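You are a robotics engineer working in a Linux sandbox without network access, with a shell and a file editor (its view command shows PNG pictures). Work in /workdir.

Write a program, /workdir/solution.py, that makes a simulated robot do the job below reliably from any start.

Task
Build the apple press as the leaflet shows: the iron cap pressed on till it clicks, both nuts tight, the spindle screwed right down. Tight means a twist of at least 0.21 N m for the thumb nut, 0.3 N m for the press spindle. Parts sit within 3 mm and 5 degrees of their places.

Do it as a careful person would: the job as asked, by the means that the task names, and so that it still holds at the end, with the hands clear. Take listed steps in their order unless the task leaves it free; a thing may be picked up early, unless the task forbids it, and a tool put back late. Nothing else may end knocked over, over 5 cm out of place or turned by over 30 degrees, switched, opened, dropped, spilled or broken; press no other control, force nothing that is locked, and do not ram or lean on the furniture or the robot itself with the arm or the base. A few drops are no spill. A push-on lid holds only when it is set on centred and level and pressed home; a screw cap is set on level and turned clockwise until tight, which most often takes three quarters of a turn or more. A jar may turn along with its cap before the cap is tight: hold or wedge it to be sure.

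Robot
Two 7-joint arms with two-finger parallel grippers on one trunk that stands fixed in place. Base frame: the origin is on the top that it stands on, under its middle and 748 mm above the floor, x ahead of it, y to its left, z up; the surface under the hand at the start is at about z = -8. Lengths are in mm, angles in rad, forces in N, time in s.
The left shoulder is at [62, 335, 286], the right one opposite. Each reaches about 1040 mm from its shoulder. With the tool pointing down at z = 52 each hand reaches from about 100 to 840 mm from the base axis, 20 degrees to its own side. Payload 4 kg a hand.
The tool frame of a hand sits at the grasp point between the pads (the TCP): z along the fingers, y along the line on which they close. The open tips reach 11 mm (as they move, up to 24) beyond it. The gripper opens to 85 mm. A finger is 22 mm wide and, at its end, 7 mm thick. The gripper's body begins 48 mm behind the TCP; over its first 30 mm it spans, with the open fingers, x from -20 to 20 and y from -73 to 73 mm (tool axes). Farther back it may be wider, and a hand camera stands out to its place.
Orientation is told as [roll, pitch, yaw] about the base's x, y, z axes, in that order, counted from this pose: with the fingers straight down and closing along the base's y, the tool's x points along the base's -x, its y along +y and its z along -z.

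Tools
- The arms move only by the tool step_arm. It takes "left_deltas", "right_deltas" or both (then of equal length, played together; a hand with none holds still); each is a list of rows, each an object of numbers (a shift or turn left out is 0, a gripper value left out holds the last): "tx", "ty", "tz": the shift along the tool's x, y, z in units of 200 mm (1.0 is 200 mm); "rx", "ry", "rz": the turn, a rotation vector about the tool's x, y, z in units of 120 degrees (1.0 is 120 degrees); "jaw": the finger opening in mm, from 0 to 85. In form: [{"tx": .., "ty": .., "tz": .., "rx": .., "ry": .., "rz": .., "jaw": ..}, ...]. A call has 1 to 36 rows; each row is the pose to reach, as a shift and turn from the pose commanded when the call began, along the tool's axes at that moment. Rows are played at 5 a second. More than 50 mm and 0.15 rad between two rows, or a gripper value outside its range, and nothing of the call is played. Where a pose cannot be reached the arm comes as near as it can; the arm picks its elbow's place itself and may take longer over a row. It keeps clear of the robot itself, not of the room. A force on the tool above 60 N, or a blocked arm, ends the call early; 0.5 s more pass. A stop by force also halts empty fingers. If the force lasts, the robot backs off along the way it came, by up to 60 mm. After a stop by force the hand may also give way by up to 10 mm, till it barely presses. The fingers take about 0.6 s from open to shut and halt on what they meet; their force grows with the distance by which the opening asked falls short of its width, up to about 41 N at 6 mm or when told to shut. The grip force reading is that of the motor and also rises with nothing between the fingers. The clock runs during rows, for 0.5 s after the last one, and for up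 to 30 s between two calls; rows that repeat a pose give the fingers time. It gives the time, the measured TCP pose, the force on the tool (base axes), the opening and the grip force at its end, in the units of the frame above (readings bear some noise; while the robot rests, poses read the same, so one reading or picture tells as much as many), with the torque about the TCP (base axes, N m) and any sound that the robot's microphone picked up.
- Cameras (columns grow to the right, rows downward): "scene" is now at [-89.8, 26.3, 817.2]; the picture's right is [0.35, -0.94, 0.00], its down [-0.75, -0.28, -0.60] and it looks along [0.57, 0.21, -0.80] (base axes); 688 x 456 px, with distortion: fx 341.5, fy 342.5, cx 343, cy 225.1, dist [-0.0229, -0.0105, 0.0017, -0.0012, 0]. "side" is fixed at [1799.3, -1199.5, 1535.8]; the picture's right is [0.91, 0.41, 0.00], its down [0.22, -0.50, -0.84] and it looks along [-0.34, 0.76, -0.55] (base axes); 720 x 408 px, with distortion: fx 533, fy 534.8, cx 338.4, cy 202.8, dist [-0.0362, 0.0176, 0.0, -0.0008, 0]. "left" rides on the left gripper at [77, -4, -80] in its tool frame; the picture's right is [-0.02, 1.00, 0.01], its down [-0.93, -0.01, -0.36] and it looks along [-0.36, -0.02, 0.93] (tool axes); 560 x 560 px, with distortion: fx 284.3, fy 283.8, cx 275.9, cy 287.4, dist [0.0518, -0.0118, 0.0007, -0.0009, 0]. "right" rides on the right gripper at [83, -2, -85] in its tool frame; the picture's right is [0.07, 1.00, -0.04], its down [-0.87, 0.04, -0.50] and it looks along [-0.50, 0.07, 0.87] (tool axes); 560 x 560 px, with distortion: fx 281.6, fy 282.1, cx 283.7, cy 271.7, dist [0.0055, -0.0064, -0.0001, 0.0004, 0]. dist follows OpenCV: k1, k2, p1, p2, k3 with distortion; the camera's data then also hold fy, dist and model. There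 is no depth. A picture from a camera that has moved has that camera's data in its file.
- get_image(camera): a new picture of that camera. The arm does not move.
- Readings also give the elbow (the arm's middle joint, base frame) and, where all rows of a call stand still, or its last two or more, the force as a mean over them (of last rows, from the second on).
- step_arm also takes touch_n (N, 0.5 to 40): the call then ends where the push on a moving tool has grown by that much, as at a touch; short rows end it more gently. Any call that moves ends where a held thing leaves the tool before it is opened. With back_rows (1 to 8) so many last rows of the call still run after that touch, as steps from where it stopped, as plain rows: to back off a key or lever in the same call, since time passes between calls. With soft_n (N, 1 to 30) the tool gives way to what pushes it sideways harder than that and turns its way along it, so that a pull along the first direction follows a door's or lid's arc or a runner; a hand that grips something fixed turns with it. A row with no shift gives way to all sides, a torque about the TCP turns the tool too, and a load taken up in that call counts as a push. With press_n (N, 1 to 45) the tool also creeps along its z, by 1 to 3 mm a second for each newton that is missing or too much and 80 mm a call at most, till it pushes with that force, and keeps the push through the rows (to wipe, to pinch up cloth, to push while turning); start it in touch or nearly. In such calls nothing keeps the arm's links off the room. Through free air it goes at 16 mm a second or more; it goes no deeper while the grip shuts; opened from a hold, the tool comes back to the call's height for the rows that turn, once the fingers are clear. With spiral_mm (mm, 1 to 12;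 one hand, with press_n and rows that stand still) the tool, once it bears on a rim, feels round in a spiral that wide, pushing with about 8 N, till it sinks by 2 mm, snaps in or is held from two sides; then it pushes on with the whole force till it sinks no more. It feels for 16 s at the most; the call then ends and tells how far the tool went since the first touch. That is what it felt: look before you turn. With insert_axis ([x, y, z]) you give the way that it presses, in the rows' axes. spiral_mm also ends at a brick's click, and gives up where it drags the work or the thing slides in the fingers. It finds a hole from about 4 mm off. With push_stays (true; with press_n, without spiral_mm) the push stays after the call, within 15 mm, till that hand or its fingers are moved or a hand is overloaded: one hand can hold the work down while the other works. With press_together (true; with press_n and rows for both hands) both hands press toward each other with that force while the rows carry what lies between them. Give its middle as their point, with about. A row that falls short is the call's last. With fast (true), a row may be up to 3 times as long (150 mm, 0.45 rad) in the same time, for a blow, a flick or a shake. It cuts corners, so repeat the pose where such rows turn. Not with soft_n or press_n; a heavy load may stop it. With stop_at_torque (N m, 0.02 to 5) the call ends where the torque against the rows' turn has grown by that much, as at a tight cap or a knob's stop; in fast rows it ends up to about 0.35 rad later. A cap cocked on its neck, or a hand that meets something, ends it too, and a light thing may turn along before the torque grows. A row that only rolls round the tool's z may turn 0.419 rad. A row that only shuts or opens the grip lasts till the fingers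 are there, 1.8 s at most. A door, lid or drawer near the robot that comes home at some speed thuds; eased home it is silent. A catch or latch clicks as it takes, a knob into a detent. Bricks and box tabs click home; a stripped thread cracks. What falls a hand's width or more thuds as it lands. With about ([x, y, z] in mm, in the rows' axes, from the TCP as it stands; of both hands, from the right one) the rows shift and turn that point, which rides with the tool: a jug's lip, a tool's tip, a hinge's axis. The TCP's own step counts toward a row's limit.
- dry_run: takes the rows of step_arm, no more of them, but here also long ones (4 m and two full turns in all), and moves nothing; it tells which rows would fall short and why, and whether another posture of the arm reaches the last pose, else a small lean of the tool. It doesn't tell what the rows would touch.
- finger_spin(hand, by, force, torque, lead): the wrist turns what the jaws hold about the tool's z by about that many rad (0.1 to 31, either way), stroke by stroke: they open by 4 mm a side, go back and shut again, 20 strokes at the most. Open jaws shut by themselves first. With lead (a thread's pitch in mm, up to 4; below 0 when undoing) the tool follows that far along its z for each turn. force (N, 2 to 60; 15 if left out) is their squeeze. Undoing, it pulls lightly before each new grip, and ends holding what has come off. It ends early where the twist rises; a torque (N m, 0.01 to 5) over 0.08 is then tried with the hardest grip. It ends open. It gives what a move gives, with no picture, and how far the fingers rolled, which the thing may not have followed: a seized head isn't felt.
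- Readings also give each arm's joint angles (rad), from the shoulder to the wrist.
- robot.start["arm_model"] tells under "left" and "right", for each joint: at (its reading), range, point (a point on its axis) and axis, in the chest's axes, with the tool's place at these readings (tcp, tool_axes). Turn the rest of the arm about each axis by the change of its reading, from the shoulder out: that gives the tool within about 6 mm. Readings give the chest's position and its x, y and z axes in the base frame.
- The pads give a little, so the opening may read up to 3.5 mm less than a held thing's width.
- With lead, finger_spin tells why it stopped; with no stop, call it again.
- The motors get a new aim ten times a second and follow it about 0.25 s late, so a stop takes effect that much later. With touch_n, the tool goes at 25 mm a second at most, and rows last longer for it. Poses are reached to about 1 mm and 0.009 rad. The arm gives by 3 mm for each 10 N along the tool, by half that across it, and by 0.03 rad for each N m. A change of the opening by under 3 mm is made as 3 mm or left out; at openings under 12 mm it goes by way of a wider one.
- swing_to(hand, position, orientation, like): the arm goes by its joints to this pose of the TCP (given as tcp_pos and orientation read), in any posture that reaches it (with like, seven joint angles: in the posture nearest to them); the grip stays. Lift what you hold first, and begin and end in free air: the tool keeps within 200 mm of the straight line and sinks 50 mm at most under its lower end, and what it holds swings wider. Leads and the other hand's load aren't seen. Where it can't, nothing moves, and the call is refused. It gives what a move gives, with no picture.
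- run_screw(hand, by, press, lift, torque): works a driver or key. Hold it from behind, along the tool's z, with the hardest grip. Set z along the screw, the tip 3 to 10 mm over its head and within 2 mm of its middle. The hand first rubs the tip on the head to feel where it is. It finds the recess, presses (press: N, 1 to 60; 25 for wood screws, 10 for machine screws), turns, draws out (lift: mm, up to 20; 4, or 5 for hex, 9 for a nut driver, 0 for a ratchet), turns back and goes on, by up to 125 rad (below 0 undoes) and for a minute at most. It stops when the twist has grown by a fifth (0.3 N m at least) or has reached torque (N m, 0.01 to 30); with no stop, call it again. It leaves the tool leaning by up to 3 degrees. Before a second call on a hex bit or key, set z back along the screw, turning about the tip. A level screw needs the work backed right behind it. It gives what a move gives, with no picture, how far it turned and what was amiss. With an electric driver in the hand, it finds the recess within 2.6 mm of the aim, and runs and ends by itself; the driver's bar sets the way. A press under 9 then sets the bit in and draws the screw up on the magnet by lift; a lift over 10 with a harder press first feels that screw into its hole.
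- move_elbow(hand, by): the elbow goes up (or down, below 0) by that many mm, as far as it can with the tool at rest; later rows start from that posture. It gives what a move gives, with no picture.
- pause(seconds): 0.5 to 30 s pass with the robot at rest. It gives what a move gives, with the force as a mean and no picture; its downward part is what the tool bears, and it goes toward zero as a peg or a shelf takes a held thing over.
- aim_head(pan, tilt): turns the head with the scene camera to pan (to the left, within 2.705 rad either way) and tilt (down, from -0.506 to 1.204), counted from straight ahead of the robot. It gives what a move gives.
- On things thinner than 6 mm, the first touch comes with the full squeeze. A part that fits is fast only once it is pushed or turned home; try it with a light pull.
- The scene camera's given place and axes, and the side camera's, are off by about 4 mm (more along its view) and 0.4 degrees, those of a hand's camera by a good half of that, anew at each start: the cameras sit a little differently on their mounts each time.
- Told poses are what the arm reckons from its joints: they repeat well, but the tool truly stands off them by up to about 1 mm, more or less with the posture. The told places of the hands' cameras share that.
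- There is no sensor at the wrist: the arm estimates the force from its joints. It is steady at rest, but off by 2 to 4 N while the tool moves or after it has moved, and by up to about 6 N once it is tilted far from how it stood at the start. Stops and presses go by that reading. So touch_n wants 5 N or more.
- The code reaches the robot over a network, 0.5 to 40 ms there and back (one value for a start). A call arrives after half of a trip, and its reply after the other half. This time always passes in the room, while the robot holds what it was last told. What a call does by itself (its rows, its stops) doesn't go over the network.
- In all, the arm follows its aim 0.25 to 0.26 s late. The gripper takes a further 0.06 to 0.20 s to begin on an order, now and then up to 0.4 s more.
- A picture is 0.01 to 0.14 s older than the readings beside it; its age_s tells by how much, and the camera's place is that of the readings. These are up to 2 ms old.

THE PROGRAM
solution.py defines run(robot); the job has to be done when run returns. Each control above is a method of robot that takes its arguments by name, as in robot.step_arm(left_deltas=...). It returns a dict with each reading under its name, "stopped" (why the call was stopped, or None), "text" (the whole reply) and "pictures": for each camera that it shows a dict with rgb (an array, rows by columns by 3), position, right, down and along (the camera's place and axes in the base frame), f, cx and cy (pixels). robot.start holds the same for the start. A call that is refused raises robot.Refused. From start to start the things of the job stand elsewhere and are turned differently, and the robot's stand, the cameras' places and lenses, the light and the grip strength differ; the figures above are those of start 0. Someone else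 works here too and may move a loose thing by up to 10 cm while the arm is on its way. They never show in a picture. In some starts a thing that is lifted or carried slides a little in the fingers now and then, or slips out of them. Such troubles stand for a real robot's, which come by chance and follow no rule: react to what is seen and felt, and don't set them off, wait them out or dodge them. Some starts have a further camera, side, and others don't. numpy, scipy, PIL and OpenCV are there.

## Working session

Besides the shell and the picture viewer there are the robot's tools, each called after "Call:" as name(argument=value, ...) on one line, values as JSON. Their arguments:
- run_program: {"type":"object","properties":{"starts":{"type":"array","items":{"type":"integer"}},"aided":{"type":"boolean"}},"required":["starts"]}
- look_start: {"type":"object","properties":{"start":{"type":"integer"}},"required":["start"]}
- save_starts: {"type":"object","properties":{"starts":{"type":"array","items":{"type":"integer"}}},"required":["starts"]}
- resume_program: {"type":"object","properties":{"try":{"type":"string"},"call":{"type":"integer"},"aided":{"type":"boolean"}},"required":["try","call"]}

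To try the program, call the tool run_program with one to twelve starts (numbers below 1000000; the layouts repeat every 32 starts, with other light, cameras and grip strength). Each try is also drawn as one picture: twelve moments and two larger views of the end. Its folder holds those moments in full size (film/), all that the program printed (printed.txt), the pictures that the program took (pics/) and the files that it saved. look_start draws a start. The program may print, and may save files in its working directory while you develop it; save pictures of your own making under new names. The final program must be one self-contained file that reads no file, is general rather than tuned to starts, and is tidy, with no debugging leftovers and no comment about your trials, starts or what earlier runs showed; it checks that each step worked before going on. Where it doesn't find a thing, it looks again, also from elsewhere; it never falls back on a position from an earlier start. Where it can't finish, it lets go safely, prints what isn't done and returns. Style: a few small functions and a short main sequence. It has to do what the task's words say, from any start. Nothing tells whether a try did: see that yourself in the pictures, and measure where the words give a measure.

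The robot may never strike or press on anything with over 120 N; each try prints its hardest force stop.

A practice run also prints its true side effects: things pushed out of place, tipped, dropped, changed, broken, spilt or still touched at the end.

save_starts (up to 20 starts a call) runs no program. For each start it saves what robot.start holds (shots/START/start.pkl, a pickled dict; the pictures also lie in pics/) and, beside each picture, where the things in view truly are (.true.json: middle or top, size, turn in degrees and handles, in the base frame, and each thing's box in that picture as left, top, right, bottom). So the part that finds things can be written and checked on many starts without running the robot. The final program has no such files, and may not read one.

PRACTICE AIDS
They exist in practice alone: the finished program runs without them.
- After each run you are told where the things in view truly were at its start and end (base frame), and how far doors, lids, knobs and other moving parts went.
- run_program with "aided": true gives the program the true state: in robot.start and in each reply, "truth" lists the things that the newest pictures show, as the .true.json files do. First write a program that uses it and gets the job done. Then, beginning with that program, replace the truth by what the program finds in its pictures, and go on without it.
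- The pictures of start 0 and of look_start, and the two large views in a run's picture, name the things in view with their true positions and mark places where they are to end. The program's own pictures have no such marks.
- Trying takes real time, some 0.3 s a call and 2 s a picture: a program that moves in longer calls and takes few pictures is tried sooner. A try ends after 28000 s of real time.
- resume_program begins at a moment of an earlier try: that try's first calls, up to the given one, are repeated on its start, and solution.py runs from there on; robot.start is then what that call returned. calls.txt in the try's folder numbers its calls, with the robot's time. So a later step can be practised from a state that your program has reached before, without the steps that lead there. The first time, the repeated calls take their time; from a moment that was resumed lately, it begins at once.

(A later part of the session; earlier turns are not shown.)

```bash
cd /workdir && cat src/e1_bench.py src/e2_search.py src/e3_survey.py src/f1_planning.py
```

```text
# ---------------------------------------------------------------- the bench

class Part:
    def __init__(self, kind, pose, size):
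        self.kind, self.pose, self.shape = kind, pose, SHAPES[kind].at(np.eye(4), size)
        self.centre = self.shape.edges[:, :3].mean(0)
        self.built_in = False

    def middle(self, pose=None):
        return carry(self.pose if pose is None else pose, self.centre)


class Bench:
    """What is known of the press and its parts, and the arms that work among them, one at a time."""

    def __init__(self, robot):
        self.robot = robot
        self.arms = [Arm(robot, side) for side in ("left", "right")]
        self.press, self.board, self.size = None, None, 1.0
        self.parts, self.refuted, self.tried = [], [], []
        self.held, self.hold, self.grip = None, None, None

    def spot(self, x=0.0, y=0.0, z=0.0):
        """The pose of a place given in the press's frame at size 1."""
        return self.press @ shift(*np.multiply((x, y, z), self.size))

    def on_board(self, x=0.0, y=0.0, z=0.0):
        return self.board @ shift(*np.multiply((x, y, z), self.size))

    def assembly(self):
        """The press as far as it is built."""
        return join(PRESS.at(self.press, self.size), *(p.shape.at(p.pose) for p in self.parts if p.built_in))

    def move_press(self, pose):
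        """Notes that the press, which stands loose, is now at this place on the board."""
        change = frame(np.r_[pose[:2, 3], self.press[2, 3]], Z, pose[:3, 0]) @ inv(self.press)
        self.press = change @ self.press
        for part in self.parts:
            if part.built_in:
                part.pose = change @ part.pose

    def things(self, without=None):
        return join(PRESS.at(self.press, self.size), FIXTURES.at(self.board, self.size),
                    *(p.shape.at(p.pose) for p in self.parts if p not in (without, self.held)))

    def has_room(self, part, pose, margin):
        """Whether the part at this pose keeps this far from the press and from the other parts."""
        others = join(PRESS.at(self.press, self.size), *(p.shape.at(p.pose) for p in self.parts if p is not part))
        shape = part.shape.at(pose)
        return gap(shape, others, abs(margin) + 1) > margin and np.median(others.distance(core(shape))) > 1

    def ground(self):
        return join(BOARD, TABLE).at(self.board, self.size)

    def surroundings(self):
        """The arms' feet, and the space behind the board, where the leaflet leans."""
        feet = [tube(55, 0, 270).at(shift(*arm.shoulder[:2])) for arm in self.arms]
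        slope = box((100, 1000, 290), (-50, -380, 145)).at(shift(-180) @ turn(Y * -25 * DEG))
        return join(*feet, join(slope, box((150, 1000, 262), (-375, -380, 131))).at(self.board))

    def room(self):
        if self.press is None:
            return box((3000, 3000, 420))
        return join(self.surroundings(), self.ground(), self.things())

    def hazards(self):
        """Where a part may have come to stand unseen: anywhere on the table, and in the beam."""
        table = box((3000, 3000, 250))
        if any(part.built_in and part.kind == "beam" for part in self.parts):
            return join(table, tube(45, 0, 265).at(self.press))
        return table

    def body(self, arm):
        hand = hand_shape(max(arm.opening, arm.jaw))
        return join(hand, self.held.shape.at(self.hold)) if self.held and arm is self.arm else hand

    def travel(self, goal, arm=None):
        arm = arm or self.arm
        for prepare in (arm.raise_elbow, arm.raise_elbow, arm.straighten):
            prepare()
            if arm.follow(arm.route(goal, self.body(arm), self.room(), self.hazards())):
                return
            say(arm, "travel off", goal)
        raise Failed("the arm did not get there")

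    def park(self, arm):
        self.travel(arm.pose_at(np.r_[370, np.sign(arm.shoulder[1]) * 1.15, 650, -Z, arm.stance(arm.pose)[6]]), arm)

    def use(self, arm):
        if arm is not self.arm:
            self.park(self.arm)
            self.arm = arm

    def viewpoint(self, arm, target, eye):
        """A free pose in reach from which the arm's camera sees the target, and how far it is from the eye."""
        body, room, roll = self.body(arm), join(self.room(), self.hazards()), arm.stance(arm.pose)[6]
        easy = arm.shoulder + unit((eye - arm.shoulder) * (1, 1, 0)) * 420 + 120 * Z
        for share in np.arange(0, 1.01, 0.1):
            place, options = eye + (easy - eye) * share, []
            for spin, nod in itertools.product(np.arange(0, 2 * PI, PI / 8), (0, -0.3)):
                pose = frame(place, target - place, Y) @ turn(Z * spin) @ turn(X * nod) @ inv(arm.mount)
                stance = arm.stance(pose)
                if arm.leeway(stance) > 0:
                    options.append((np.arccos(-pose[2, 2]) + 0.1 * abs(stance[6] - roll) - nod, pose))
            for _, pose in sorted(options, key=lambda option: option[0]):
                if arm.clearance(pose, body, room) > 20:
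                    return pose, norm(place - eye)
        return None, np.inf

    def look(self, target, eye, any_arm=False):
        options = [(*self.viewpoint(arm, target, eye), arm) for arm in (self.arms if any_arm else [self.arm])]
        pose, _, arm = min(options, key=lambda option: option[1] + 120 * (option[2] is not self.arm))
        if pose is None:
            raise Failed("no place to look from")
        self.use(arm)
        arm.jaw = 85
        self.travel(pose)
        return arm.view()

    def circle_press(self):
        sights = [((20, 110, 30), (-90, 90, 300)), ((20, -110, 30), (-90, -90, 320)), ((30, 0, 30), (20, -60, 380)),
                  ((40, -100, 30), (150, -90, 300)), ((40, 100, 30), (150, 90, 260))]
        return [self.look(self.spot(*target)[:3, 3], self.spot(*eye)[:3, 3]) for target, eye in sights]

    def look_round(self, aside=(0, 0, 0)):
        sights = [((-30, 300), (-80, 260, 330)), ((40, 380), (60, 420, 300)), ((100, 240), (140, 240, 300))]
        return [self.look(self.on_board(x, side * y)[:3, 3], self.on_board(u, side * v, w)[:3, 3] + aside, any_arm=True)
                for side in (-1, 1) for (x, y), (u, v, w) in sights[::-side]]

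    def touch(self, point, force=6):
        """Sets the shut fingers down on a point between the posts, and returns the height at which they bear."""
        arm, tips = self.arm, shift(z=tip_reach(0))
        goal = max((frame(point, -Z, side * self.press[:3, 0]) @ inv(tips) for side in (1, -1)),
                   key=lambda pose: arm.leeway(arm.stance(pose)))
        arm.jaw = 0
        self.travel(shift(z=15) @ goal)
        arm.slide(shift(z=-12) @ goal, 3, touch_n=6)
        arm.press(force, 6)
        return (arm.pose @ tips)[2, 3]




# ---------------------------------------------------------------- finding the loose parts

def resting(shape, rotvec):
    """The pose of the shape when it is turned so and lies on the plane z = 0 with its middle over the origin."""
    points = carry(turn(rotvec), shape.edges[:, :3])
    return shift(*-(points.min(0) + points.max(0))[:2] / 2, -points[:, 2].min()) @ turn(rotvec)


def core(shape):
    """Points inside the shape's first solid."""
    a = np.linspace(0, 2 * PI, 16, endpoint=False)
    half = (shape.half[0] + max(shape.bore[0], 0) * (X + Y)) / 2
    return carry(shape.poses[0], np.c_[np.cos(a), np.sin(a), np.cos(3 * a + 0.5)] * half)


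def tints(view, points):
    """Brightness, red over green and green over blue at the points, as logarithms; nan where they don't show."""
    red, green, blue = np.log(sample(view.image, view.pixels(points)[None])[0].clip(0) + 40).T
    return np.where(view.shows(points)[:, None], np.c_[(red + green + blue) / 3, red - green, green - blue], np.nan)


class Search:
    """A search for parts in a set of views."""

    def __init__(self, bench, views):
        self.bench, self.views = bench, views
        board = plane_grid(bench.on_board(34), (150, 370), 20).reshape(-1, 3)
        self.board = np.nanmedian(np.vstack([tints(view, board) for view in views]), 0)

    def likeness(self, part, poses):
        """For each pose, how well the colour there suits the part, from 0 to 1."""
        points = np.vstack([carry(pose, core(part.shape)) for pose in poses])
        seen = np.hstack([tints(view, points).reshape(len(poses), -1, 3) for view in self.views])
        off = np.ma.median(np.ma.masked_invalid(seen), 1).filled(99) - self.board - TINTS[part.kind]
        slack = np.abs(TINTS[part.kind]) * (0, 0.3, 0.4) + (0.6, 0.22, 0.28)
        return 1 / (1 + norm(off / slack, axis=1) ** 3)

    def settled(self, part, pose):
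        """The pose, tilted and lowered till the part rests on the board or on the table beside it."""
        bench, middle, points = self.bench, part.middle(pose), carry(pose, part.shape.edges[:, :3])
        heights = points[:, 2] - bench.board[2, 3]
        beside = BOARD.at(bench.board, bench.size).distance(points - np.outer(heights + 1, Z)) > 0
        x, y, z = linprog(Z, (middle - points) * (1, 1, 0) - Z, heights + BOARD_THICKNESS * bench.size * beside,
                          bounds=[(-0.25, 0.25), (-0.25, 0.25), (None, None)]).x
        return about(shift(*middle), np.r_[0, 0, z, y, -x, 0]) @ pose

    def refined(self, part, pose, things, spread=(3, 3, 3, 0.1, 0.1, 0.1)):
        """The score and the pose of the part's best fit near this pose."""
        middle = (pose @ part.shape.poses[0])[:3, 3]
        views = sorted((v for v in self.views if v.shows(middle[None])[0]), key=lambda v: norm(v.eye - middle))[:6]
        pose = fit(part.shape, pose, views, spread, things, shift(*middle), (7, 4, 2))
        doubts = sum(kind == part.kind and norm(place - part.middle(pose)) < 5 for kind, place in self.bench.refuted)
        return support(part.shape.at(pose), views, things)[0] * self.likeness(part, [pose])[0] * 0.7 ** doubts, pose

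    def polished(self, part, pose, things, tries):
        """Like refined, but it also tries so many other leans, and prefers a part that rests by itself."""
        best = self.refined(part, pose, things)
        for a in np.arange(tries) * 2.4:
            lean = about(shift(*(best[1] @ part.shape.poses[0])[:3, 3]), np.r_[0, 0, 0, np.cos(a), np.sin(a), 0] / 9)
            best = max(best, self.refined(part, lean @ best[1], things), key=lambda found: found[0])
        rested = self.refined(part, self.settled(part, best[1]), things, (3, 3, 0.2, 0, 0, 0.1))
        return rested if rested[0] > best[0] - 0.1 else best

    def guesses(self, part, rotvec, drop, most):
        bench, rest = self.bench, resting(part.shape, rotvec)
        shape = part.shape.at(rest)
        sweep = 2 * PI if any(rotvec) else PI if part.kind in OBLONG else 0.01
        headings = np.arange(0, sweep, 3 / norm(shape.edges[:, :2], axis=1).max())
        scores, spots = zip(*candidates(shape, self.views, bench.on_board(34, 0, -drop), (290, 560), headings, 300))
        order = np.argsort(-np.multiply(scores, self.likeness(part, [spot @ rest for spot in spots])))
        clear = bench.surroundings().distance([spot[:3, 3] + 25 * Z for spot in spots]) > 10
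        poses = (self.settled(part, spots[k] @ rest) for k in order if clear[k])
        return list(itertools.islice((pose for pose in poses if bench.has_room(part, pose, -4)), most))

    def add(self, kind, count, rests, hints):
        """Adds up to so many parts of this kind to the bench, resting in one of these ways or posed as hinted."""
        bench, probe = self.bench, Part(kind, np.eye(4), self.bench.size)
        things, poses = bench.things(), list(hints)
        for rotvec, drop in itertools.product(rests, (0, 10)):
            poses += self.guesses(probe, rotvec, drop, 2 * count + 3)
        found = sorted((self.refined(probe, pose, things) for pose in poses), key=lambda f: -f[0])[:3 * count + 1]
        found = [self.polished(probe, pose, things, 12 * (rank < 2)) for rank, (_, pose) in enumerate(found)]
        for score, pose in sorted(found, key=lambda f: -f[0]):
            if count and score > 0.27 and bench.has_room(probe, pose, -2):
                bench.parts.append(Part(kind, pose, bench.size))
                count -= 1
                if kind != "stave" or score < 0.5 or not count: log("found", kind, round(score, 2), vec(pose).round())


# ---------------------------------------------------------------- taking stock

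def spot_press(bench):
    """Finds the press roughly, by its colour and then from above by its shape."""
    views = [View(bench.robot.start["pictures"][name]) for name in ("scene", "left", "right")]
    for eye in ((400, 300, 520), (450, 0, 520), None):
        spot, found = greenest_spot(views), []
        views = [bench.look(spot, spot + offset) for offset in ((60, 60, 340), (-60, 60, 340))]
        for height in (-3, 6, 15):
            for _, pose in candidates(PRESS.at(np.eye(4), 0.97), views, shift(*spot[:2], height), (200, 200),
                                      np.arange(0, 2 * PI, 3 * DEG), 1):
                trial = [copy.copy(view) for view in views]
                pose, size, _ = calibrate(pose, 0.97, trial, (20, 10), (6, 4, 3, 2))
                found.append((support(PRESS.at(pose, size), trial)[0], pose, size))
        score, pose, size = max(found, key=lambda f: f[0])
        log("press spotted", round(score, 2))
        if score > 0.45:
            return pose, size, views
        if eye:
            views = [bench.look(np.multiply(eye, (1.3, 1, 0)), np.array(eye, float))]
    raise Failed("the press's base is not to be seen")


def find_press(bench):
    """Measures the press, its height by touch, and on it how the two hand cameras sit.  Returns the views."""
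    left, right = bench.arms
    right.straighten()
    bench.park(right)
    left.straighten()
    bench.press, bench.size, views = spot_press(bench)
    bench.board = bench.press
    views += bench.circle_press()
    bench.press, bench.size, first = calibrate(bench.press, bench.size, views, (20, 10))
    floor = bench.spot(z=FLOOR)[:3, 3]
    felt = shift(z=bench.touch(floor) - floor[2]) @ bench.press
    left.lift(30)
    log("seen z", round(bench.press[2, 3], 1))
    bench.press, bench.size, second = calibrate(felt, bench.size, views, (20, 0.01))
    bench.board, left.mount_error = bench.press, first @ second
    bench.use(right)
    more = bench.circle_press()
    right.mount_error = calibrate(bench.press, bench.size, more, (0.2, 0.1))[2]
    log("press", vec(bench.press), round(bench.size, 3), vec(left.mount_error), vec(right.mount_error), support(bench.assembly(), views), support(bench.assembly(), more))
    return views + more


def follow_press(bench, views):
    """Finds the press again if it has been moved."""
    shape = bench.assembly().at(inv(bench.press))
    poses = [bench.press]
    if support(bench.assembly(), views)[0] < 0.45:
        poses += [pose for _, pose in candidates(shape, views, bench.press, (260, 260), np.arange(-90, 90, 2) * DEG, 3)]
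    poses = [fit(shape, pose, views, (3, 3, 0, 0, 0, 0.03), reaches=(7, 4, 2)) for pose in poses]
    bench.move_press(max(poses, key=lambda pose: support(shape.at(pose), views)[0]))


def take_stock(bench, views):
    """Brings the list of the loose parts into line with the views."""
    search, doubtful = Search(bench, views), []
    for part in [p for p in bench.parts if not p.built_in]:
        score, part.pose = search.polished(part, part.pose, bench.things(part), 0)
        if score < 0.45:
            log("gone", part.kind, round(score, 2), part.middle())
            bench.parts.remove(part)
            doubtful.append(part)
    for fallen, kind in itertools.product((False, True), TINTS):
        missing = COUNTS.get(kind, 1) - sum(part.kind == kind for part in bench.parts)
        hints = [part.pose for part in doubtful if part.kind == kind]
        if missing:
            search.add(kind, missing, RESTS[kind][:None if fallen or hints or kind == "spindle" else 1], hints)
    dump(bench, views)


def look_again(bench, attempt):
    """Surveys the board anew, each time from somewhat different places."""
    views = bench.circle_press() + bench.look_round(carry(turn(Z * 2.4 * attempt), (50, 0, 30)))
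    follow_press(bench, views)
    take_stock(bench, views)


# ---------------------------------------------------------------- planning

# A part begins to engage at the height lead over its seat, and may stop as far as slack over it when it is let down.
Seat = namedtuple("Seat", "pose lead slack twist", defaults=(2.5, 0))
Move = namedtuple("Move", "part arm grip seat")
LIFT, ABOVE = 32, 12


def slant(pose):
    return np.arccos(np.clip(-pose[2, 2], -1, 1))


def hover(tool):
    """Where the hand waits before a grip and goes after it: above, or behind if it lies too flat for that."""
    return shift(z=45) @ tool if slant(tool) < 0.9 else tool @ shift(z=-45)


def swung(pose, place, angle):
    """The pose turned clockwise about the place's axis."""
    return place @ turn(Z * -angle) @ inv(place) @ pose


def can_screw(arm, tool, place):
    return (slant(tool) < 0.3 and arm.stance(tool)[6] < 0.3 and arm.reaches(frame(tool[:3, 3], -Z, tool[:3, 0]))
            and all(arm.reaches(swung(tool, place, angle)) for angle in np.linspace(0, 2.4, 5)))


class Planner:
    """Chooses the arm and the grip with which to move a part."""

    def __init__(self, bench, part):
        self.bench, self.part, self.known = bench, part, {}
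        self.things, self.ground = join(bench.surroundings(), bench.things(part)), bench.ground()

    def trouble(self, arm, grip, pose):
        """How cramped, far off and hard to see the grip on the part at this pose is."""
        tool, hand = pose @ grip.pose, hand_shape(grip.width).at(pose @ grip.pose)
        leeway = min(arm.leeway(arm.stance(p)) for p in (tool, hover(tool), shift(z=45) @ tool))
        clear = leeway > 0 and gap(hand, self.ground, 3) > 1 and arm.clearance(tool, hand_shape(grip.free), self.things)
        if clear <= 0:
            return np.inf
        hidden = join(hand, self.things).hides(carry(pose, self.part.shape.edges[::4, :3]), (tool @ arm.mount)[:3, 3])
        failures = sum(used is arm and norm(between(tool, other) * np.repeat([1, 40], 3)) < 15
                       for used, other in self.bench.tried)
        return 10 / (leeway + 15) + 3 / (clear + 1.5) + hidden.mean() + 0.5 * failures ** 2

    def cost(self, arm, grip, pose, twist=0):
        tool = pose @ grip.pose
        if slant(tool) > 1.6 or twist and not can_screw(arm, tool, pose):
            return np.inf
        key = arm, grip.width, *tool.round(2).ravel()
            self.known[key] = self.trouble(arm, grip, pose)

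    def is_possible(self, start, move):
        """Whether the hand fits round the part, and can come and go at both ends of the move."""
        _, arm, grip, seat = move
        empty, loaded = hand_shape(grip.free), join(hand_shape(grip.width), self.part.shape.at(inv(grip.pose)))
        room, first, last = join(self.things, self.ground), start @ grip.pose, seat.pose @ grip.pose
        ends = ((hover(first), empty), (shift(z=LIFT) @ first, loaded),
                (hover(last), empty), (shift(z=seat.lead + ABOVE) @ last, loaded))
        return gap(hand_shape(grip.width + 3).at(grip.pose), self.part.shape, 3) > 0.5 and all(
            arm.reaches(pose) and arm.clearance(pose, body, room) > -2 and arm.way_up(pose, 330, body, room)
            for pose, body in ends)

    def best(self, start, seats):
        """The best way to take the part from start to one of the seats in one grip, if there is any."""
        bench, part = self.bench, self.part
        seats = [seat._replace(pose=seat.pose @ turn(Z * heading))
                 for seat in seats for heading in (FACES if part.kind in OBLONG else ROUND)]
        ups, options = np.array([start[2, :3], *(seat.pose[2, :3] for seat in seats)]), grips(part.kind, bench.size)
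        slants = np.arccos(np.clip(-np.array([grip.pose[:3, 2] for grip in options]) @ ups.T, -1, 1))
        awkward = slants[:, 0] + slants[:, 1:].min(1, initial=np.inf) + [grip.cost for grip in options]
        least, best = np.inf, None
        for k, arm in itertools.product(np.argsort(awkward), bench.arms):
            total = awkward[k] + 0.25 * (arm is not bench.arm)
            if total < least and (total := total + self.cost(arm, options[k], start)) < least:
                totals = [total + self.cost(arm, options[k], seat.pose, seat.twist) for seat in seats]
                for n in np.argsort(totals)[:3]:
                    move = Move(part, arm, options[k], seats[n])
                    if totals[n] < least and self.is_possible(start, move):
                        least, best = totals[n], move
        return best


def free_spots(bench, part, count):
    """Clear spots on the board with room for the part, as near as can be to where both arms reach."""
    grid = plane_grid(bench.on_board(34), (130, 350), 15).reshape(-1, 3)
    things = bench.things(part)
    room = np.min([things.distance(grid + Z * z) for z in (5, 30)], 0)
    need = min(norm(np.ptp(part.shape.edges[:, :3], axis=0)) / 2 + 12, 0.8 * room.max())
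    spots = []
    for point in sorted(grid[room > need], key=lambda point: norm(point - 520 * X)):
        if all(norm(point - other) > 90 for other in spots):
            spots.append(point)
    return [shift(*point) for point in spots[:count]]


def stations(bench, part, rotvec):
    """The seats in which the part, turned so, can be put down to take it anew."""
    if part.kind == "spindle" and not any(rotvec):
        return [Seat(bench.spot(z=181) @ turn(Z * heading), 15, 6) for heading in ROUND[:10]]
    if part.kind in HOLDERS and not any(rotvec):
        seats = [Seat(bench.on_board(*holder.poses[0, :2, 3], 3) @ turn(Z * PI / 2), 2 * holder.half[0, 2], 6)
                 for holder in HOLDERS[part.kind]]
    else:
        headings = ROUND[::2] if any(rotvec) else ROUND[:10:2] if part.kind in OBLONG else [0]
        seats = [Seat(spot @ turn(Z * heading) @ resting(part.shape, rotvec), 0, 6)
                 for spot in free_spots(bench, part, 3) for heading in headings]
    return [seat for seat in seats if bench.has_room(part, seat.pose, 8)]


def next_move(bench, parts, seat):
    """The move that brings one of the parts to the seat or nearer to it, and whether it is the last."""
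    goals, rests, planners = [seat], RESTS[parts[0].kind][:2], [Planner(bench, part) for part in parts]
    for stops in range(len(rests) + 1):
        if stops:
            onward = (s for s in stations(bench, parts[0], rests[stops - 1]) if planners[0].best(s.pose, goals))
            goals = list(itertools.islice(onward, 10))
        for planner in planners:
            move = planner.best(planner.part.pose, goals)
            if move:
                return move, stops == 0
    raise Failed(f"the {parts[0].kind} cannot be gripped where it lies")
```

```bash
cd /workdir && cat src/a_geometry.py src/b_models.py src/c_vision.py
```

```text
"""Builds the apple press with two arms and their hand cameras.

Every part is a small model of boxes and tubes.  The models' edges are fitted to
the pictures to find the parts, on the table and in the fingers, and the same
models tell which grips and ways are free.  Lengths are in mm, angles in rad.
"""
import copy
import itertools
import re
from collections import namedtuple
from functools import lru_cache

import cv2
import numpy as np
from numpy.linalg import inv, norm
from scipy.optimize import linprog
from scipy.spatial.transform import Rotation

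X, Y, Z = np.eye(3)
PI = np.pi
DEG = PI / 180


class Failed(Exception):
    """A step did not work."""


# ---------------------------------------------------------------- geometry

def unit(v):
    return v / np.maximum(norm(v, axis=-1, keepdims=True), 1e-9)


def shift(x=0.0, y=0.0, z=0.0):
    pose = np.eye(4)
    pose[:3, 3] = x, y, z
    return pose


def turn(rotvec):
    pose = np.eye(4)
    pose[:3, :3] = cv2.Rodrigues(np.asarray(rotvec, float))[0]
    return pose


def frame(origin, z, x):
    """The pose with this z axis whose x axis is as near to x as it can be."""
    z = unit(np.asarray(z, float))
    y = unit(np.cross(z, x))
    pose = shift(*origin)
    pose[:3, :3] = np.c_[np.cross(y, z), y, z]
    return pose


def carry(pose, points):
    return np.asarray(points) @ pose[:3, :3].T + pose[:3, 3]


def nudged(pose, step):
    """The pose shifted by step[:3] and turned on the spot by step[3:6]."""
    new = turn(step[3:6]) @ pose
    new[:3, 3] = pose[:3, 3] + step[:3]
    return new


def between(a, b):
    """The step that nudges pose a into pose b."""
    return np.r_[b[:3, 3] - a[:3, 3], Rotation.from_matrix(b[:3, :3] @ a[:3, :3].T).as_rotvec()]


def line(a, b):
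    """Rows of (point, direction) along a straight edge."""
    a, b = np.asarray(a, float), np.asarray(b, float)
    count = int(np.clip(norm(b - a) / 3, 2, 20))
    along = (np.arange(count)[:, None] + 0.8) / (count + 0.6)
    return np.hstack([a + (b - a) * along, np.tile(unit(b - a), (count, 1))])


def loop(corners):
    return np.vstack([line(a, b) for a, b in zip(corners, np.roll(corners, 1, 0))])


def oblong(x, y, z):
    return np.array([(x, y, z), (-x, y, z), (-x, -y, z), (x, -y, z)])


def circle(radius, z):
    a = np.linspace(0, 2 * PI, int(np.clip(2.5 * radius, 16, 72)), endpoint=False)
    return np.c_[radius * np.cos(a), radius * np.sin(a), z + 0 * a, -np.sin(a), np.cos(a), 0 * a]


def carry_edges(pose, edges):
    return np.hstack([carry(pose, edges[:, :3]), edges[:, 3:] @ pose[:3, :3].T])


class Shape:
    """Boxes and tubes (pose, half sizes, bore; a box has a bore below 0) with their sharp edges."""

    def __init__(self, poses, half, bore, edges):
        self.poses, self.half, self.bore, self.edges = map(np.asarray, (poses, half, bore, edges))

    def at(self, pose, scale=1.0):
        poses = self.poses.copy()
        poses[:, :3, 3] *= scale
        edges = carry_edges(pose, self.edges * np.repeat([scale, 1], 3))
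        return Shape(pose @ poses, self.half * scale, self.bore * scale, edges)

    def local(self, points):
        return (np.atleast_2d(points) - self.poses[:, None, :3, 3]) @ self.poses[:, :3, :3]

    def outline(self, eye):
        """The sharp edges, and the flanks of the tubes as they show from the eye."""
        edges = [self.edges]
        for pose, half, bore, (seen,) in zip(self.poses, self.half, self.bore, self.local(eye)):
            if bore >= 0 and norm(seen[:2]) > 1.2 * half[0]:
                for side in (-1, 1):
                    a = np.arctan2(seen[1], seen[0]) + side * np.arccos(half[0] / norm(seen[:2]))
                    flank = half * (np.cos(a), np.sin(a), 1)
                    edges.append(line(*carry(pose, [flank * (1, 1, -1), flank])))
        return np.vstack(edges)

    def hides(self, points, eye):
        """Which of the points the eye cannot see for this shape."""
        p = self.local(points)
        d = self.local(eye) - p + 1e-7
        half, bore = self.half[:, None] - 0.25, self.bore[:, None]
        ends = (-half - p) / d, (half - p) / d
        enter, leave = np.minimum(*ends).max(2).clip(0), np.maximum(*ends).min(2).clip(None, 1)
        a, b, c = ((u[..., :2] * v[..., :2]).sum(2) for u, v in ((d, d), (p, d), (p, p)))
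        outer, inner = (np.sqrt(np.maximum(b * b - a * (c - r * r), 0)) for r in (half[..., 0], bore + 0.25))
        enter = np.where(bore < 0, enter, np.maximum(enter, (-b - outer) / a))
        leave = np.where(bore < 0, leave, np.minimum(leave, (-b + outer) / a))
        in_bore = (bore > 0) & (enter > (-b - inner) / a) & (leave < (-b + inner) / a)
        return ((enter < leave) & ~in_bore).any(0)

    def distance(self, points):
        """How far each point is from the shape; below 0 inside it."""
        p = np.abs(self.local(points))
        out = p - self.half[:, None]
        tubes = self.bore >= 0
        radius, bore = np.hypot(p[tubes, :, 0], p[tubes, :, 1]), self.bore[tubes, None]
        out[tubes, :, 0] = radius - self.half[tubes, :1]
        out[tubes, :, 1] = np.where(bore > 0, bore - radius, -np.inf)
        return (norm(out.clip(0), axis=2) + out.max(2).clip(None, 0)).min(0)


def join(*shapes, edges=None):
    poses, half, bore, own = (np.concatenate([getattr(s, name) for s in shapes])
                              for name in ("poses", "half", "bore", "edges"))
    return Shape(poses, half, bore, own if edges is None else np.vstack(edges))


def box(size, middle=(0, 0, 0)):
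    x, y, z = half = np.divide(size, 2)
    top, foot = oblong(x, y, z), oblong(x, y, -z)
    edges = np.vstack([loop(top), loop(foot), *map(line, top, foot)])
    return Shape([np.eye(4)], [half], [-1.0], edges).at(shift(*middle))


def tube(radius, low, high, bore=0.0):
    z = (high - low) / 2
    edges = np.vstack([circle(r, end) for r in (radius, bore) if r for end in (z, -z)])
    return Shape([np.eye(4)], [(radius, radius, z)], [bore], edges).at(shift(z=low + z))


def gap(a, b, far=40.0):
    """The least distance between two shapes, or far if it is more than that."""
    least = far
    for solid, other in ((a, b), (b, a)):
        points = other.edges[:, :3]
        middle, extent = solid.poses[:, :3, 3], (np.abs(solid.poses[:, :3, :3]) @ solid.half[..., None])[..., 0]
        low, high = middle - extent - far, middle + extent + far
        points = points[((points > low.min(0)) & (points < high.max(0))).all(1)]
        if len(points):
            near = ((low < points.max(0)) & (high > points.min(0))).all(1)
            if near.any():
                part = Shape(solid.poses[near], solid.half[near], solid.bore[near], ())
                least = min(least, part.distance(points).min())
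    return least


# ---------------------------------------------------------------- models
# The press's frame lies on the board under its middle: x to the spout, the posts along y.
# All measures are at size 1; the kit's true size is measured on the press.

FLOOR, RIM, SOCKET, GROOVE = 28, 48, 54, 88
POST, SHOULDER, STUD_TOP = 96, 174, 202
BOARD_THICKNESS = 12


def press_shape():
    corners = (np.arange(10) + 0.5) * PI / 5
    decagon = np.c_[np.cos(corners), np.sin(corners), 0 * corners] / np.cos(PI / 10)
    socket = loop(oblong(4.75, 13.25, RIM) + SOCKET * X)
    bowl = np.vstack([circle(85.9, 44), circle(82.8, 44)])
    posts = [tube(*size).at(shift(y=y)) for y in (POST, -POST)
             for size in ((7, 30, SHOULDER), (4, SHOULDER, STUD_TOP))]
    guides = [box((17.5, 8.8, 26), (86.8, y, RIM - 13)) for y in (17.3, -17.3)]
    edges = [loop(decagon * r + RIM * Z) for r in (45.9, 62.1)]
    edges += [carry_edges(turn(Z * k * PI / 5), socket) for k in range(10)]
    edges += [bowl[bowl[:, 0] < 79], *(p.edges for p in posts), *(g.edges[g.edges[:, 2] > RIM - 1] for g in guides)]
    return join(tube(86, 22, 44, 82.8), tube(83, 22, FLOOR), tube(62, FLOOR, RIM, 47), *posts, *guides,
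                box((30, 226, 16), (0, 0, 22)), box((30, 40, 12), (95, 0, 28)), edges=edges)


def stave_shape():
    body, core = box((25.8, 9, 111), (0, 0, 57.5)), box((21.8, 5, 115), (0, 0, 57.5))
    return join(body, core, edges=[body.edges, *(loop(oblong(10.9, 2.5, z)) for z in (0, 115))])


def beam_shape():
    bar, bush = box((225, 29.6, 14), (0, 0, 7)), tube(14, 14, 22, 6.2)
    holes = [carry_edges(shift(x=x), circle(4.5, z)) for x in (POST, -POST) for z in (0, 14)]
    return join(bar, bush, edges=[bar.edges, bush.edges, *holes])


def spindle_shape():
    handle = tube(6.15, -43.2, 43.2).at(shift(z=76.2) @ turn(Y * PI / 2))
    return join(tube(10.8, 64, 85.5), tube(5.6, 0, 64), handle)


def tip_reach(opening):
    """How far the finger tips stand beyond the TCP."""
    return np.sqrt(57.15 ** 2 - (opening / 2 - 5.5) ** 2) - 32.8


def finger_shape(opening):
    y, z = opening / 2, tip_reach(opening)

    def link(a, b, width, thickness):
        a, b = np.r_[0, a], np.r_[0, b]
        return box((width, thickness, norm(b - a) + 10)).at(frame((a + b) / 2, b - a, X))

    return join(box((22, 6.8, 37.5), (0, y + 3.4, z - 18.75)), box((16, 6, 36), (0, y + 9.6, z - 23.5)),
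                link((y + 7, z - 45), (y + 26, z - 51), 27, 12), link((y + 7, z - 47), (13, -80), 39, 12),
                link((y + 26, z - 49), (55 + y / 8, -60 - y * 0.65), 27, 13))


@lru_cache(maxsize=200)
def hand_shape(opening):
    finger = finger_shape(opening)
    hand = join(finger, finger.at(turn(Z * PI)), box((32, 50, 54), (0, 0, -75)), box((32, 76, 40), (0, 0, -83)),
                tube(39, -200, -99), tube(50, -360, -200), box((24, 40, 42), (-47, 0, -101)),
                box((44, 40, 40), (85, -3, -98)), box((50, 96, 70), (60, 0, -143)))
    return join(hand, edges=[hand.edges[::3]])


PRESS = press_shape()
BOARD = box((338, 792, BOARD_THICKNESS), (34, 2, -BOARD_THICKNESS / 2))
TABLE = box((3000, 3000, 40), (0, 0, -BOARD_THICKNESS - 20))
HOLDERS = {
    "sieve": [box((16, 46, 16), (160, 115, 8))],
    "stave": [box((23, 40, 18), (x, -171.5 - 46 * k, 9)) for k in range(5) for x in (65, -40)],
    "spindle": [tube(20, 0, 30, 6.7).at(shift(65, 325))],
}
FIXTURES = join(*itertools.chain(*HOLDERS.values()))
SHAPES = {
    "sieve": box((33, 4, 44), (0, 0, 22)),
    "ring": tube(45, 0, 8.8, 17.8),
    "stave": stave_shape(),
    "hoop": join(tube(65.5, 0, 17, 62), tube(65, 14, 17, 50.8),
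                 edges=[circle(65.5, 0), circle(65.5, 17), circle(50.8, 17), circle(50.8, 14)]),
    "plunger": join(tube(45, 0, 16), tube(14, 16, 116)),
    "cap": tube(17.9, 0, 14.6),
    "beam": beam_shape(),
    "nut": join(tube(14.7, 4, 14, 4), tube(9, 0, 4, 4)),
    "spindle": spindle_shape(),
}
PITCHES = {"nut": 1.25, "spindle": 5}
COUNTS = {"stave": 10, "nut": 2}
OBLONG = ("sieve", "stave", "beam", "spindle")

# How a part can rest, as turns from the way it stands in the press.
RESTS = {"sieve": [0 * X, X * PI / 2], "ring": [0 * X], "stave": [0 * X, X * PI / 2, Y * PI / 2], "hoop": [0 * X],
         "plunger": [0 * X, X * 1.87], "cap": [0 * X, X * PI / 2], "beam": [0 * X, X * PI / 2],
         "nut": [0 * X, X * PI / 2, X * PI], "spindle": [0 * X, X * 1.49]}

# Brightness, redness and yellowness beside the board's, in the order in which the parts are looked for.
TINTS = {"hoop": (0.11, -0.07, -0.18), "beam": (-0.3, 0.54, -0.2), "ring": (0.36, -0.12, -0.23),
         "plunger": (-0.05, 0.13, 0.15), "stave": (-0.36, 0.21, 0.11), "cap": (-0.72, -0.08, -0.24),
         "nut": (-0.26, 0.15, 0.62), "spindle": (0.03, -0.06, -0.18), "sieve": (0.05, -0.06, -0.18)}

ROUND, FACES, EDGES = np.arange(20) * PI / 10, (0, PI), (PI / 2, -PI / 2)


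def round_axis(height, headings, radius=0):
    return [turn(Z * heading) @ shift(0, radius, height) for heading in headings]


# Where a part can be pinched: the places, with y across the fingers, the width there,
# how far the tips must at least reach beyond the place, and how awkward the pinch is.
PINCHES = {
    "sieve": [(round_axis(40, FACES), 4, 5, 0), (round_axis(36, EDGES), 33, 0, 2)],
    "ring": [(round_axis(12.5, ROUND), 0, 8, 0), (round_axis(5, ROUND, 29.5), 31, 0, 1)],
    "stave": [(round_axis(105, FACES), 9, 0, 0), (round_axis(102, EDGES), 25.8, 0, 2)],
    "hoop": [(round_axis(17, ROUND, 57.5), 16, 5, 0)],
    "plunger": [(round_axis(102, ROUND), 28, 5, 0)],
    "cap": [(round_axis(12.5, ROUND), 35.8, 3, 0)],
    "beam": [(round_axis(12.5, FACES), 29.6, 3, 0)],
    "nut": [(round_axis(13.5, ROUND), 29, 5, 0)],
    "spindle": [(round_axis(78, FACES), 21.8, 5, 0),
                (round_axis(50, np.add.outer(EDGES, (0, 0.1, -0.1, 0.35, -0.35)).ravel()), 11.5, 4, 1),
                ([shift(x, 0, 76.2) @ turn(X * (side + lean))
                  for x in (25, -25) for side in EDGES for lean in (0.08, -0.08)], 11.5, 4, 3)],
}
Grip = namedtuple("Grip", "pose width free shut cost")


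@lru_cache(maxsize=None)
def grips(kind, size):
    """The ways to hold a part.  A pinch of width 0 spreads the fingers in a hole instead."""
    found = []
    for places, width, bite, cost in PINCHES[kind]:
        width *= size
        tilts = np.r_[-120:121:15, -85, 85] * DEG if width else [0]
        openings = (width, width + 17, 0) if width else (0, 0, 19)
        depths = [depth for depth in (10, 8, 7, 6, 5, 4, 3, 0.5) if depth >= bite]
        for place, tilt, depth in itertools.product(places, tilts, depths):
            pose = shift(*place[:3, 3] * (size - 1)) @ place @ turn(X * PI) @ turn(Y * tilt)
            found.append(Grip(pose @ shift(z=depth - tip_reach(width)), *openings, cost + (10 - depth) / 3))
    return found


# ---------------------------------------------------------------- fitting models to pictures

class View:
    """An undistorted picture with its camera's pose and the hand that blocks a part of it."""

    def __init__(self, picture, mount_error=np.eye(4), hand=None):
        self.focal = np.array([picture["f"], picture.get("fy", picture["f"])])
        self.centre = np.array([picture["cx"], picture["cy"]])
        self.size = np.array(picture["rgb"].shape[1::-1])
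        lens = np.r_[np.c_[np.diag(self.focal), self.centre], [Z]]
        maps = cv2.initUndistortRectifyMap(lens, np.array(picture.get("dist", [0.0] * 5)), None, lens,
                                           tuple(self.size), cv2.CV_32FC1)
        image = cv2.remap(picture["rgb"].astype(np.float32), *maps, cv2.INTER_CUBIC, borderMode=cv2.BORDER_REPLICATE)
        self.image = cv2.GaussianBlur(image, (0, 0), 0.7)
        self.pose = frame(picture["position"], picture["along"], picture["right"]) @ mount_error
        self.hand = hand and Shape(hand.poses[:12], hand.half[:12] + 1.5, hand.bore[:12], hand.edges)

    @property
    def eye(self):
        return self.pose[:3, 3]

    def pixels(self, points):
        p = (points - self.eye) @ self.pose[:3, :3]
        return self.centre + self.focal * p[..., :2] / np.maximum(p[..., 2:], 1e-3)

    def shows(self, points, *blockers):
        pixels = self.pixels(points)
        shown = ((pixels > 10) & (pixels < self.size - 11)).all(1)
        for shape in (self.hand, *blockers):
            if shape is not None and shown.any():
                shown[shown] = ~shape.hides(points[shown], self.eye)
        return shown

    def edges_of(self, shape, blockers=None):
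        edges = shape.outline(self.eye)
        return edges[self.shows(edges[:, :3], shape, blockers)]


def sample(image, pixels, how=cv2.INTER_LINEAR):
    return cv2.remap(image, pixels.astype(np.float32), None, how, borderMode=cv2.BORDER_REPLICATE)


def grain(image, blur):
    """Per pixel, the direction of the edges nearby as a complex number of twice their angle, 0 to 1 long."""
    gx, gy = (cv2.Scharr(image, -1, *order, scale=1 / 32) for order in ((1, 0), (0, 1)))
    xx, yy, xy = ((a * b).sum(2) for a, b in ((gx, gx), (gy, gy), (gx, gy)))
    field = np.dstack([yy - xx, -2 * xy]) / (xx + yy + 30)[..., None]
    return cv2.GaussianBlur(field, (0, 0), blur)


def edge_matches(view, edges, reach):
    """For each edge point: the pixels that it moves across its edge per mm, and the picture's edges there."""
    points = edges[:, :3]
    pixels = view.pixels(points)
    along = unit(view.pixels(points + edges[:, 3:] * 0.1) - pixels)
    across = along[:, ::-1] * (1, -1)
    slopes = np.stack([((view.pixels(points + axis * 0.1) - pixels) * across).sum(1) * 10 for axis in (X, Y, Z)], 1)
    steps = np.arange(-reach - 1, reach + 1.1, 0.5)
    probes = pixels[:, None] + across[:, None] * steps[:, None]
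    left, middle, right = (sample(view.image, probes + along[:, None] * k, cv2.INTER_CUBIC) for k in (-1, 0, 1))
    profile = (left + middle + right) / 3
    rise, skew = norm(profile[:, 2:] - profile[:, :-2], axis=2), norm(right - left, axis=2)[:, 2:-2] / 2
    before, peak, after = rise[:, :-2], rise[:, 1:-1], rise[:, 2:]
    offsets = steps[2:-2] + (0.25 * (after - before) / np.maximum(2 * peak - before - after, 1e-6)).clip(-1, 1)
    strength = ((peak > before) & (peak >= after)) * peak ** 2 / (peak ** 2 + 8 * skew ** 2 + 30)
    return slopes, offsets, strength


def best_step(slopes, offsets, strength, so_far, reach):
    """The change of the unknowns, in units of their spread, that lays the model's edges on the picture's."""
    step = np.zeros(slopes.shape[1])
    for blur in np.geomspace(reach / 2, reach / 4, 8):
        weight = strength * np.exp(-0.5 * ((offsets - (slopes @ step)[:, None]) / blur) ** 2)
        weight /= (weight.sum(1, keepdims=True) + 0.3) * 4 * blur ** 2
        step = np.linalg.solve(slopes.T @ (slopes * weight.sum(1)[:, None]) + np.eye(len(step)),
                               slopes.T @ (weight * offsets).sum(1) - so_far)
    return step


def twist_slopes(slopes, points, pivot):
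    """The slopes for a shift along and a turn about the pivot's axes."""
    return np.hstack([slopes @ pivot[:3, :3], np.cross(points - pivot[:3, 3], slopes) @ pivot[:3, :3]])


def about(pivot, step):
    return pivot @ nudged(np.eye(4), step) @ inv(pivot)


def fit(shape, pose, views, spread, blockers=None, pivot=None, reaches=(5, 3, 2)):
    """The pose near this one that suits the views best; spread tells how far it may be off at the pivot."""
    pivot = shift(*pose[:3, 3]) if pivot is None else pivot
    spread, so_far = np.asarray(spread, float), np.zeros(6)
    for reach in reaches:
        placed, rows = shape.at(about(pivot, so_far * spread) @ pose), []
        for view in views:
            edges = view.edges_of(placed, blockers)
            if len(edges):
                slopes, offsets, strength = edge_matches(view, edges, reach)
                rows.append((twist_slopes(slopes, edges[:, :3], pivot) * spread, offsets, strength))
        if rows:
            so_far += best_step(*map(np.vstack, zip(*rows)), so_far, reach)
    return about(pivot, so_far * spread) @ pose


def support(shape, views, blockers=None):
    """The share of the shape's visible edge points that the views bear out, and their number."""
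    found = [np.zeros(0)]
    for view in views:
        edges = view.edges_of(shape, blockers)
        if len(edges):
            slopes, offsets, strength = edge_matches(view, edges, 3)
            slack = np.hypot(0.7, 0.5 * norm(slopes, axis=1))[:, None]
            found.append((strength * np.exp(-0.5 * (offsets / slack) ** 2)).max(1))
    found = np.concatenate(found)
    return found.sum() / (len(found) + 5), len(found)


def calibrate(pose, size, views, doubt, reaches=(8, 6, 4, 3, 2, 2)):
    """Fits the press's pose and size with the error of the camera's mount; doubt is in mm, across and upward."""
    across, upward = doubt
    spread = np.r_[across, across, upward, 0, 0, across / 200, across / 400, 2, 2, 4, 0.005, 0.005, 0.005]
    so_far, error = np.zeros(13), np.eye(4)
    for reach in reaches:
        rows = []
        for view in views:
            edges = view.edges_of(PRESS.at(pose, size))
            slopes, offsets, strength = edge_matches(view, edges, reach)
            points = edges[:, :3]
            slopes = np.c_[twist_slopes(slopes, points, shift(*pose[:3, 3])),
                           (slopes * (points - pose[:3, 3])).sum(1), -twist_slopes(slopes, points, view.pose)]
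            rows.append((slopes * spread, offsets, strength))
        step = best_step(*map(np.vstack, zip(*rows)), so_far, reach)
        so_far += step
        step *= spread
        pose, size, change = nudged(pose, step), size * (1 + step[6]), nudged(np.eye(4), step[7:])
        error = error @ change
        for view in views:
            view.pose = view.pose @ change
    return pose, size, error


def plane_grid(area, half, cell):
    xs, ys = (np.arange(-h, h + 0.1, cell) for h in half)
    return carry(area, np.dstack([*np.meshgrid(xs, ys), np.zeros((len(ys), len(xs)))]))


def grain_on(grid, views):
    """The edge directions that the views agree on in the plane of the grid."""
    total, count = 0, 0
    for view in views:
        coarse = grid[::4, ::4]
        shown = view.shows(coarse.reshape(-1, 3)).reshape(coarse.shape[:2]).astype(np.float32)
        shown = cv2.resize(shown, grid.shape[1::-1])[..., None]
        total = total + grain(sample(view.image, view.pixels(grid)), 0.8) * shown
        count = count + shown
    return total / (count + 0.7)


def candidates(shape, views, area, half, headings, most, cell=1.5):
    """The scores and poses in the area where the shape's outline from above shows best in the views."""
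    above = 1e5 * Z + (3, 2, 0)
    edges = shape.outline(above)
    edges = edges[~shape.hides(edges[:, :3], above) & (np.abs(edges[:, 5]) < 0.5)]
    covered = (norm(edges[:, None, :2] - edges[:, :2], axis=2) < 1) & (edges[:, None, 2] < edges[:, 2] - 1)
    edges = edges[~covered.any(1)]
    levels = np.round((edges[:, 2] - edges[:, 2].max()) / 10)
    grid = plane_grid(area, half, cell)
    fields = {level: grain_on(grid + Z * edges[levels == level, 2].mean(), views) for level in np.unique(levels)}
    radius = int(norm(edges[:, :2], axis=1).max() / cell) + 2
    scores = np.zeros((len(headings), *grid.shape[:2]), np.float32)
    for score, heading in zip(scores, headings):
        for level, field in fields.items():
            turned = carry_edges(turn(Z * heading), edges[levels == level])
            columns, rows = (np.round(turned[:, :2] / cell).astype(int) + radius).T
            angles = 2 * np.arctan2(turned[:, 4], turned[:, 3])
            for channel, weights in enumerate((np.cos(angles), np.sin(angles))):
                kernel = np.zeros((2 * radius + 1,) * 2, np.float32)
                np.add.at(kernel, (rows, columns), weights / len(edges))
                score += cv2.filter2D(field[..., channel], -1, kernel, borderType=cv2.BORDER_CONSTANT)
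    best = scores.max(0)
    peaks = np.argwhere(best == cv2.dilate(best, np.ones((7, 7), np.uint8)))
    peaks = peaks[np.argsort(-best[tuple(peaks.T)])[:most]]
    return [(best[r, c], frame(grid[r, c], Z, area[:3, 0]) @ turn(Z * headings[scores[:, r, c].argmax()]))
            for r, c in peaks]


def greenest_spot(views):
    """Where the views show the most of the press's dark green over the table."""
    grid = plane_grid(shift(500, 0, 40), (400, 650), 5)
    total = 0
    for view in views:
        shown = view.shows(grid.reshape(-1, 3)).reshape(grid.shape[:2])
        red, green, blue = np.log(sample(view.image, view.pixels(grid)).clip(0) + 8).transpose(2, 0, 1)
        total = total + np.minimum(green - red + 0.05, blue - red + 0.2).clip(0, 0.3) * (green > blue) * shown
    total = cv2.blur(total, (25, 25))
    return grid[np.unravel_index(total.argmax(), total.shape)]
```

```bash
cd /workdir && sed -n '/screwing/,$p' src_old2/f2_handling.py; cat dev/ed.py dev/restore.py; ls dev
```

```text
# ---------------------------------------------------------------- screwing

def twist(arm, place, angle, **options):
    """Turns the hand clockwise about the place's axis, and tells whether it was stopped."""
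    angles = np.linspace(0, angle, int(abs(angle) / 0.14) + 2)[1:]
    return arm.play([swung(arm.pose, place, a) for a in angles], **options)["stopped"]


def regrip(bench, place):
    """Opens, turns back by a step that the part's shape allows, looks how far down the part is, and shuts again."""
    arm, part, grip, things = bench.arm, bench.held, bench.grip, bench.things()
    step, rise = (PI, 22) if part.kind in OBLONG else (PI / 6, 2)
    back = (arm.stance(arm.pose)[6] + 2.98) // step * step
    level = frame(np.r_[place[:2, 3], arm.pose[2, 3]], -Z, arm.pose[:3, 0])
    pose = frame(np.r_[place[:2, 3], (arm.pose @ bench.hold)[2, 3]], Z, (arm.pose @ bench.hold)[:3, 0])
    arm.set_jaw(grip.width + 11)
    arm.play([shift(z=rise) @ level @ turn(Z * -a) for a in (0, *np.linspace(0, back, int(back / 0.125) + 2))])
    views = [arm.view()]
    was = pose
    pose = fit(part.shape, pose, views, (0.2, 0.2, 1.5, 0.002, 0.002, 0.05 * (part.kind in OBLONG)), things)
    log("stands", vec(inv(place) @ pose), vec(inv(was) @ pose), support(part.shape.at(pose), views, things))
    if support(part.shape.at(pose), views, things)[0] < 0.25:
        raise Failed(f"the {part.kind} has not taken the thread")
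    level = swung(level, place, -back - between(was, pose)[5])
    level[2, 3] = pose[2, 3] + grip.pose[2, 3]
    arm.slide(level, 12)
    arm.set_jaw(0)
    bench.hold = inv(arm.pose) @ pose


def screw_down(bench, place, tight):
    """Turns the held part, by strokes and near its seat by small steps, till it takes well over the tight twist."""
    arm, pitch = bench.arm, PITCHES[bench.held.kind]
    torques, firm = [], 0
    for _ in range(24):
        while (left := 2.85 - arm.stance(arm.pose)[6]) > 0.02:
            torques.append(arm.torque[2])
            load = torques[-1] - np.median(torques)
            firm = firm + 1 + (load > tight + 0.3) if load > tight + 0.12 else 0
            if firm >= 2:
                return
            free = ((arm.pose @ bench.hold)[2, 3] - place[2, 3] - 1.2) / pitch * 2 * PI - 1
            if free > 0.5 and load < 0.25:
                twist(arm, place, min(left, free, 3.2), press_n=4, stop_at_torque=0.4)
                say(arm, f"stroke {arm.stance(arm.pose)[6]:.2f} {(arm.pose @ bench.hold)[2, 3] - place[2, 3]:.1f}")
            else:
                step = min(left, 0.12 if load < 0.2 else 0.03)
                arm.play([shift(z=-step * pitch / (2 * PI)) @ swung(arm.pose, place, step)])
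                print(f"{arm.torque[2]:.2f}", *extra(arm.reply), end=" ")
        regrip(bench, place)
    raise Failed(f"the {bench.held.kind} does not get tight")



def sub(f, a, b, n=1):
    import glob
    p=glob.glob('/workdir/src/'+f+'*')[0]; s=open(p).read()
    assert s.count(a)>=1, (f, a)
    open(p,'w').write(s.replace(a,b,n))
def span(f, start, end, new):
    import glob
    p=glob.glob('/workdir/src/'+f+'*')[0]; s=open(p).read()
    i=s.index(start); j=s.index(end,i) if end else len(s)
    open(p,'w').write(s[:i]+new+s[j:])
# restore.py RUN STEP [survey] > state.py : bench as it is before that step of the leaflet
from S import *
run,step=sys.argv[1],int(sys.argv[2]); b=bench_of(run)
d=pickle.load(open(f'/workdir/runs/{run}/{(sys.argv[3:] or ["survey"])[0]}.pkl','rb')); b.press=d['press']
L=leaflet(b); parts=[(k,s.pose.round(5).tolist(),True) for k,s in L[:step]]
for kind in SHAPES:
    n=sum(k==kind for k,_ in L[step:])
    P=sorted((p for k,p,built in d['parts'] if k==kind and not built),key=lambda p:-norm(p[:3,3]-b.press[:3,3]))[:n]
    parts+=[(kind,p.round(5).tolist(),False) for p in P]
print("STATE =",dict(press=b.press.tolist(),board=b.board.tolist(),size=float(b.size),errors=[e.tolist() for e in d['errors']],parts=parts))
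def mount(side):
    c=json.load(open(f'/workdir/runs/{run}/pics/000_{side}.json')) if glob.glob(f'/workdir/runs/{run}/pics/000_{side}.json') else None
    return c
M=d.get('mounts') or [a.mount for a in Bench(type('R',(),dict(start=start(b.n)))).arms]
print("ARMS =",[(a.side,a.shoulder.tolist(),m.tolist()) for a,m in zip(b.arms,M)])
print('''
def restore(robot, side="left"):
    def init(self, robot, side):
        _, shoulder, mount = ARMS[side == "right"]
        self.robot, self.side, self.shoulder, self.mount = robot, side, np.array(shoulder), np.array(mount)
        self.mount_error, self.heard_click = np.array(STATE["errors"][side == "right"]), False
        self.note(robot.start); self.jaw = 0 if robot.start[side + "_gripper_force"] > 15 else min(self.opening, 85)
    Arm.__init__ = init
    b = Bench(robot); b.press, b.board, b.size = np.array(STATE["press"]), np.array(STATE["board"]), STATE["size"]
    for k, p, built in STATE["parts"]:
        b.parts.append(Part(k, np.array(p), b.size)); b.parts[-1].built_in = built
    b.arm = b.arms[side == "right"]
    return b
''')
S.py
at.py
crop.py
ed.py
geo.py
hooks.py
lg.sh
lib0.py
meas1.py
meas2.py
meas3.py
meas4.py
meas5.py
mkstate.py
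mont.py
press.pkl
restore.py
state.py
stats.py
t1.py
t10.py
t11.py
t12.py
t13.py
t14.py
t15.py
t16.py
t17.py
t18.py
t19.py
t2.py
t20.py
t21.py
t22.py
t23.py
t3.py
t4.py
t5.py
t6.py
t7.py
t8.py
t9.py
truth.py
v0.pkl
x1.py
x2.py
x3.py
x4.py
x5.py
x6.py
x7.py
x8.py
```

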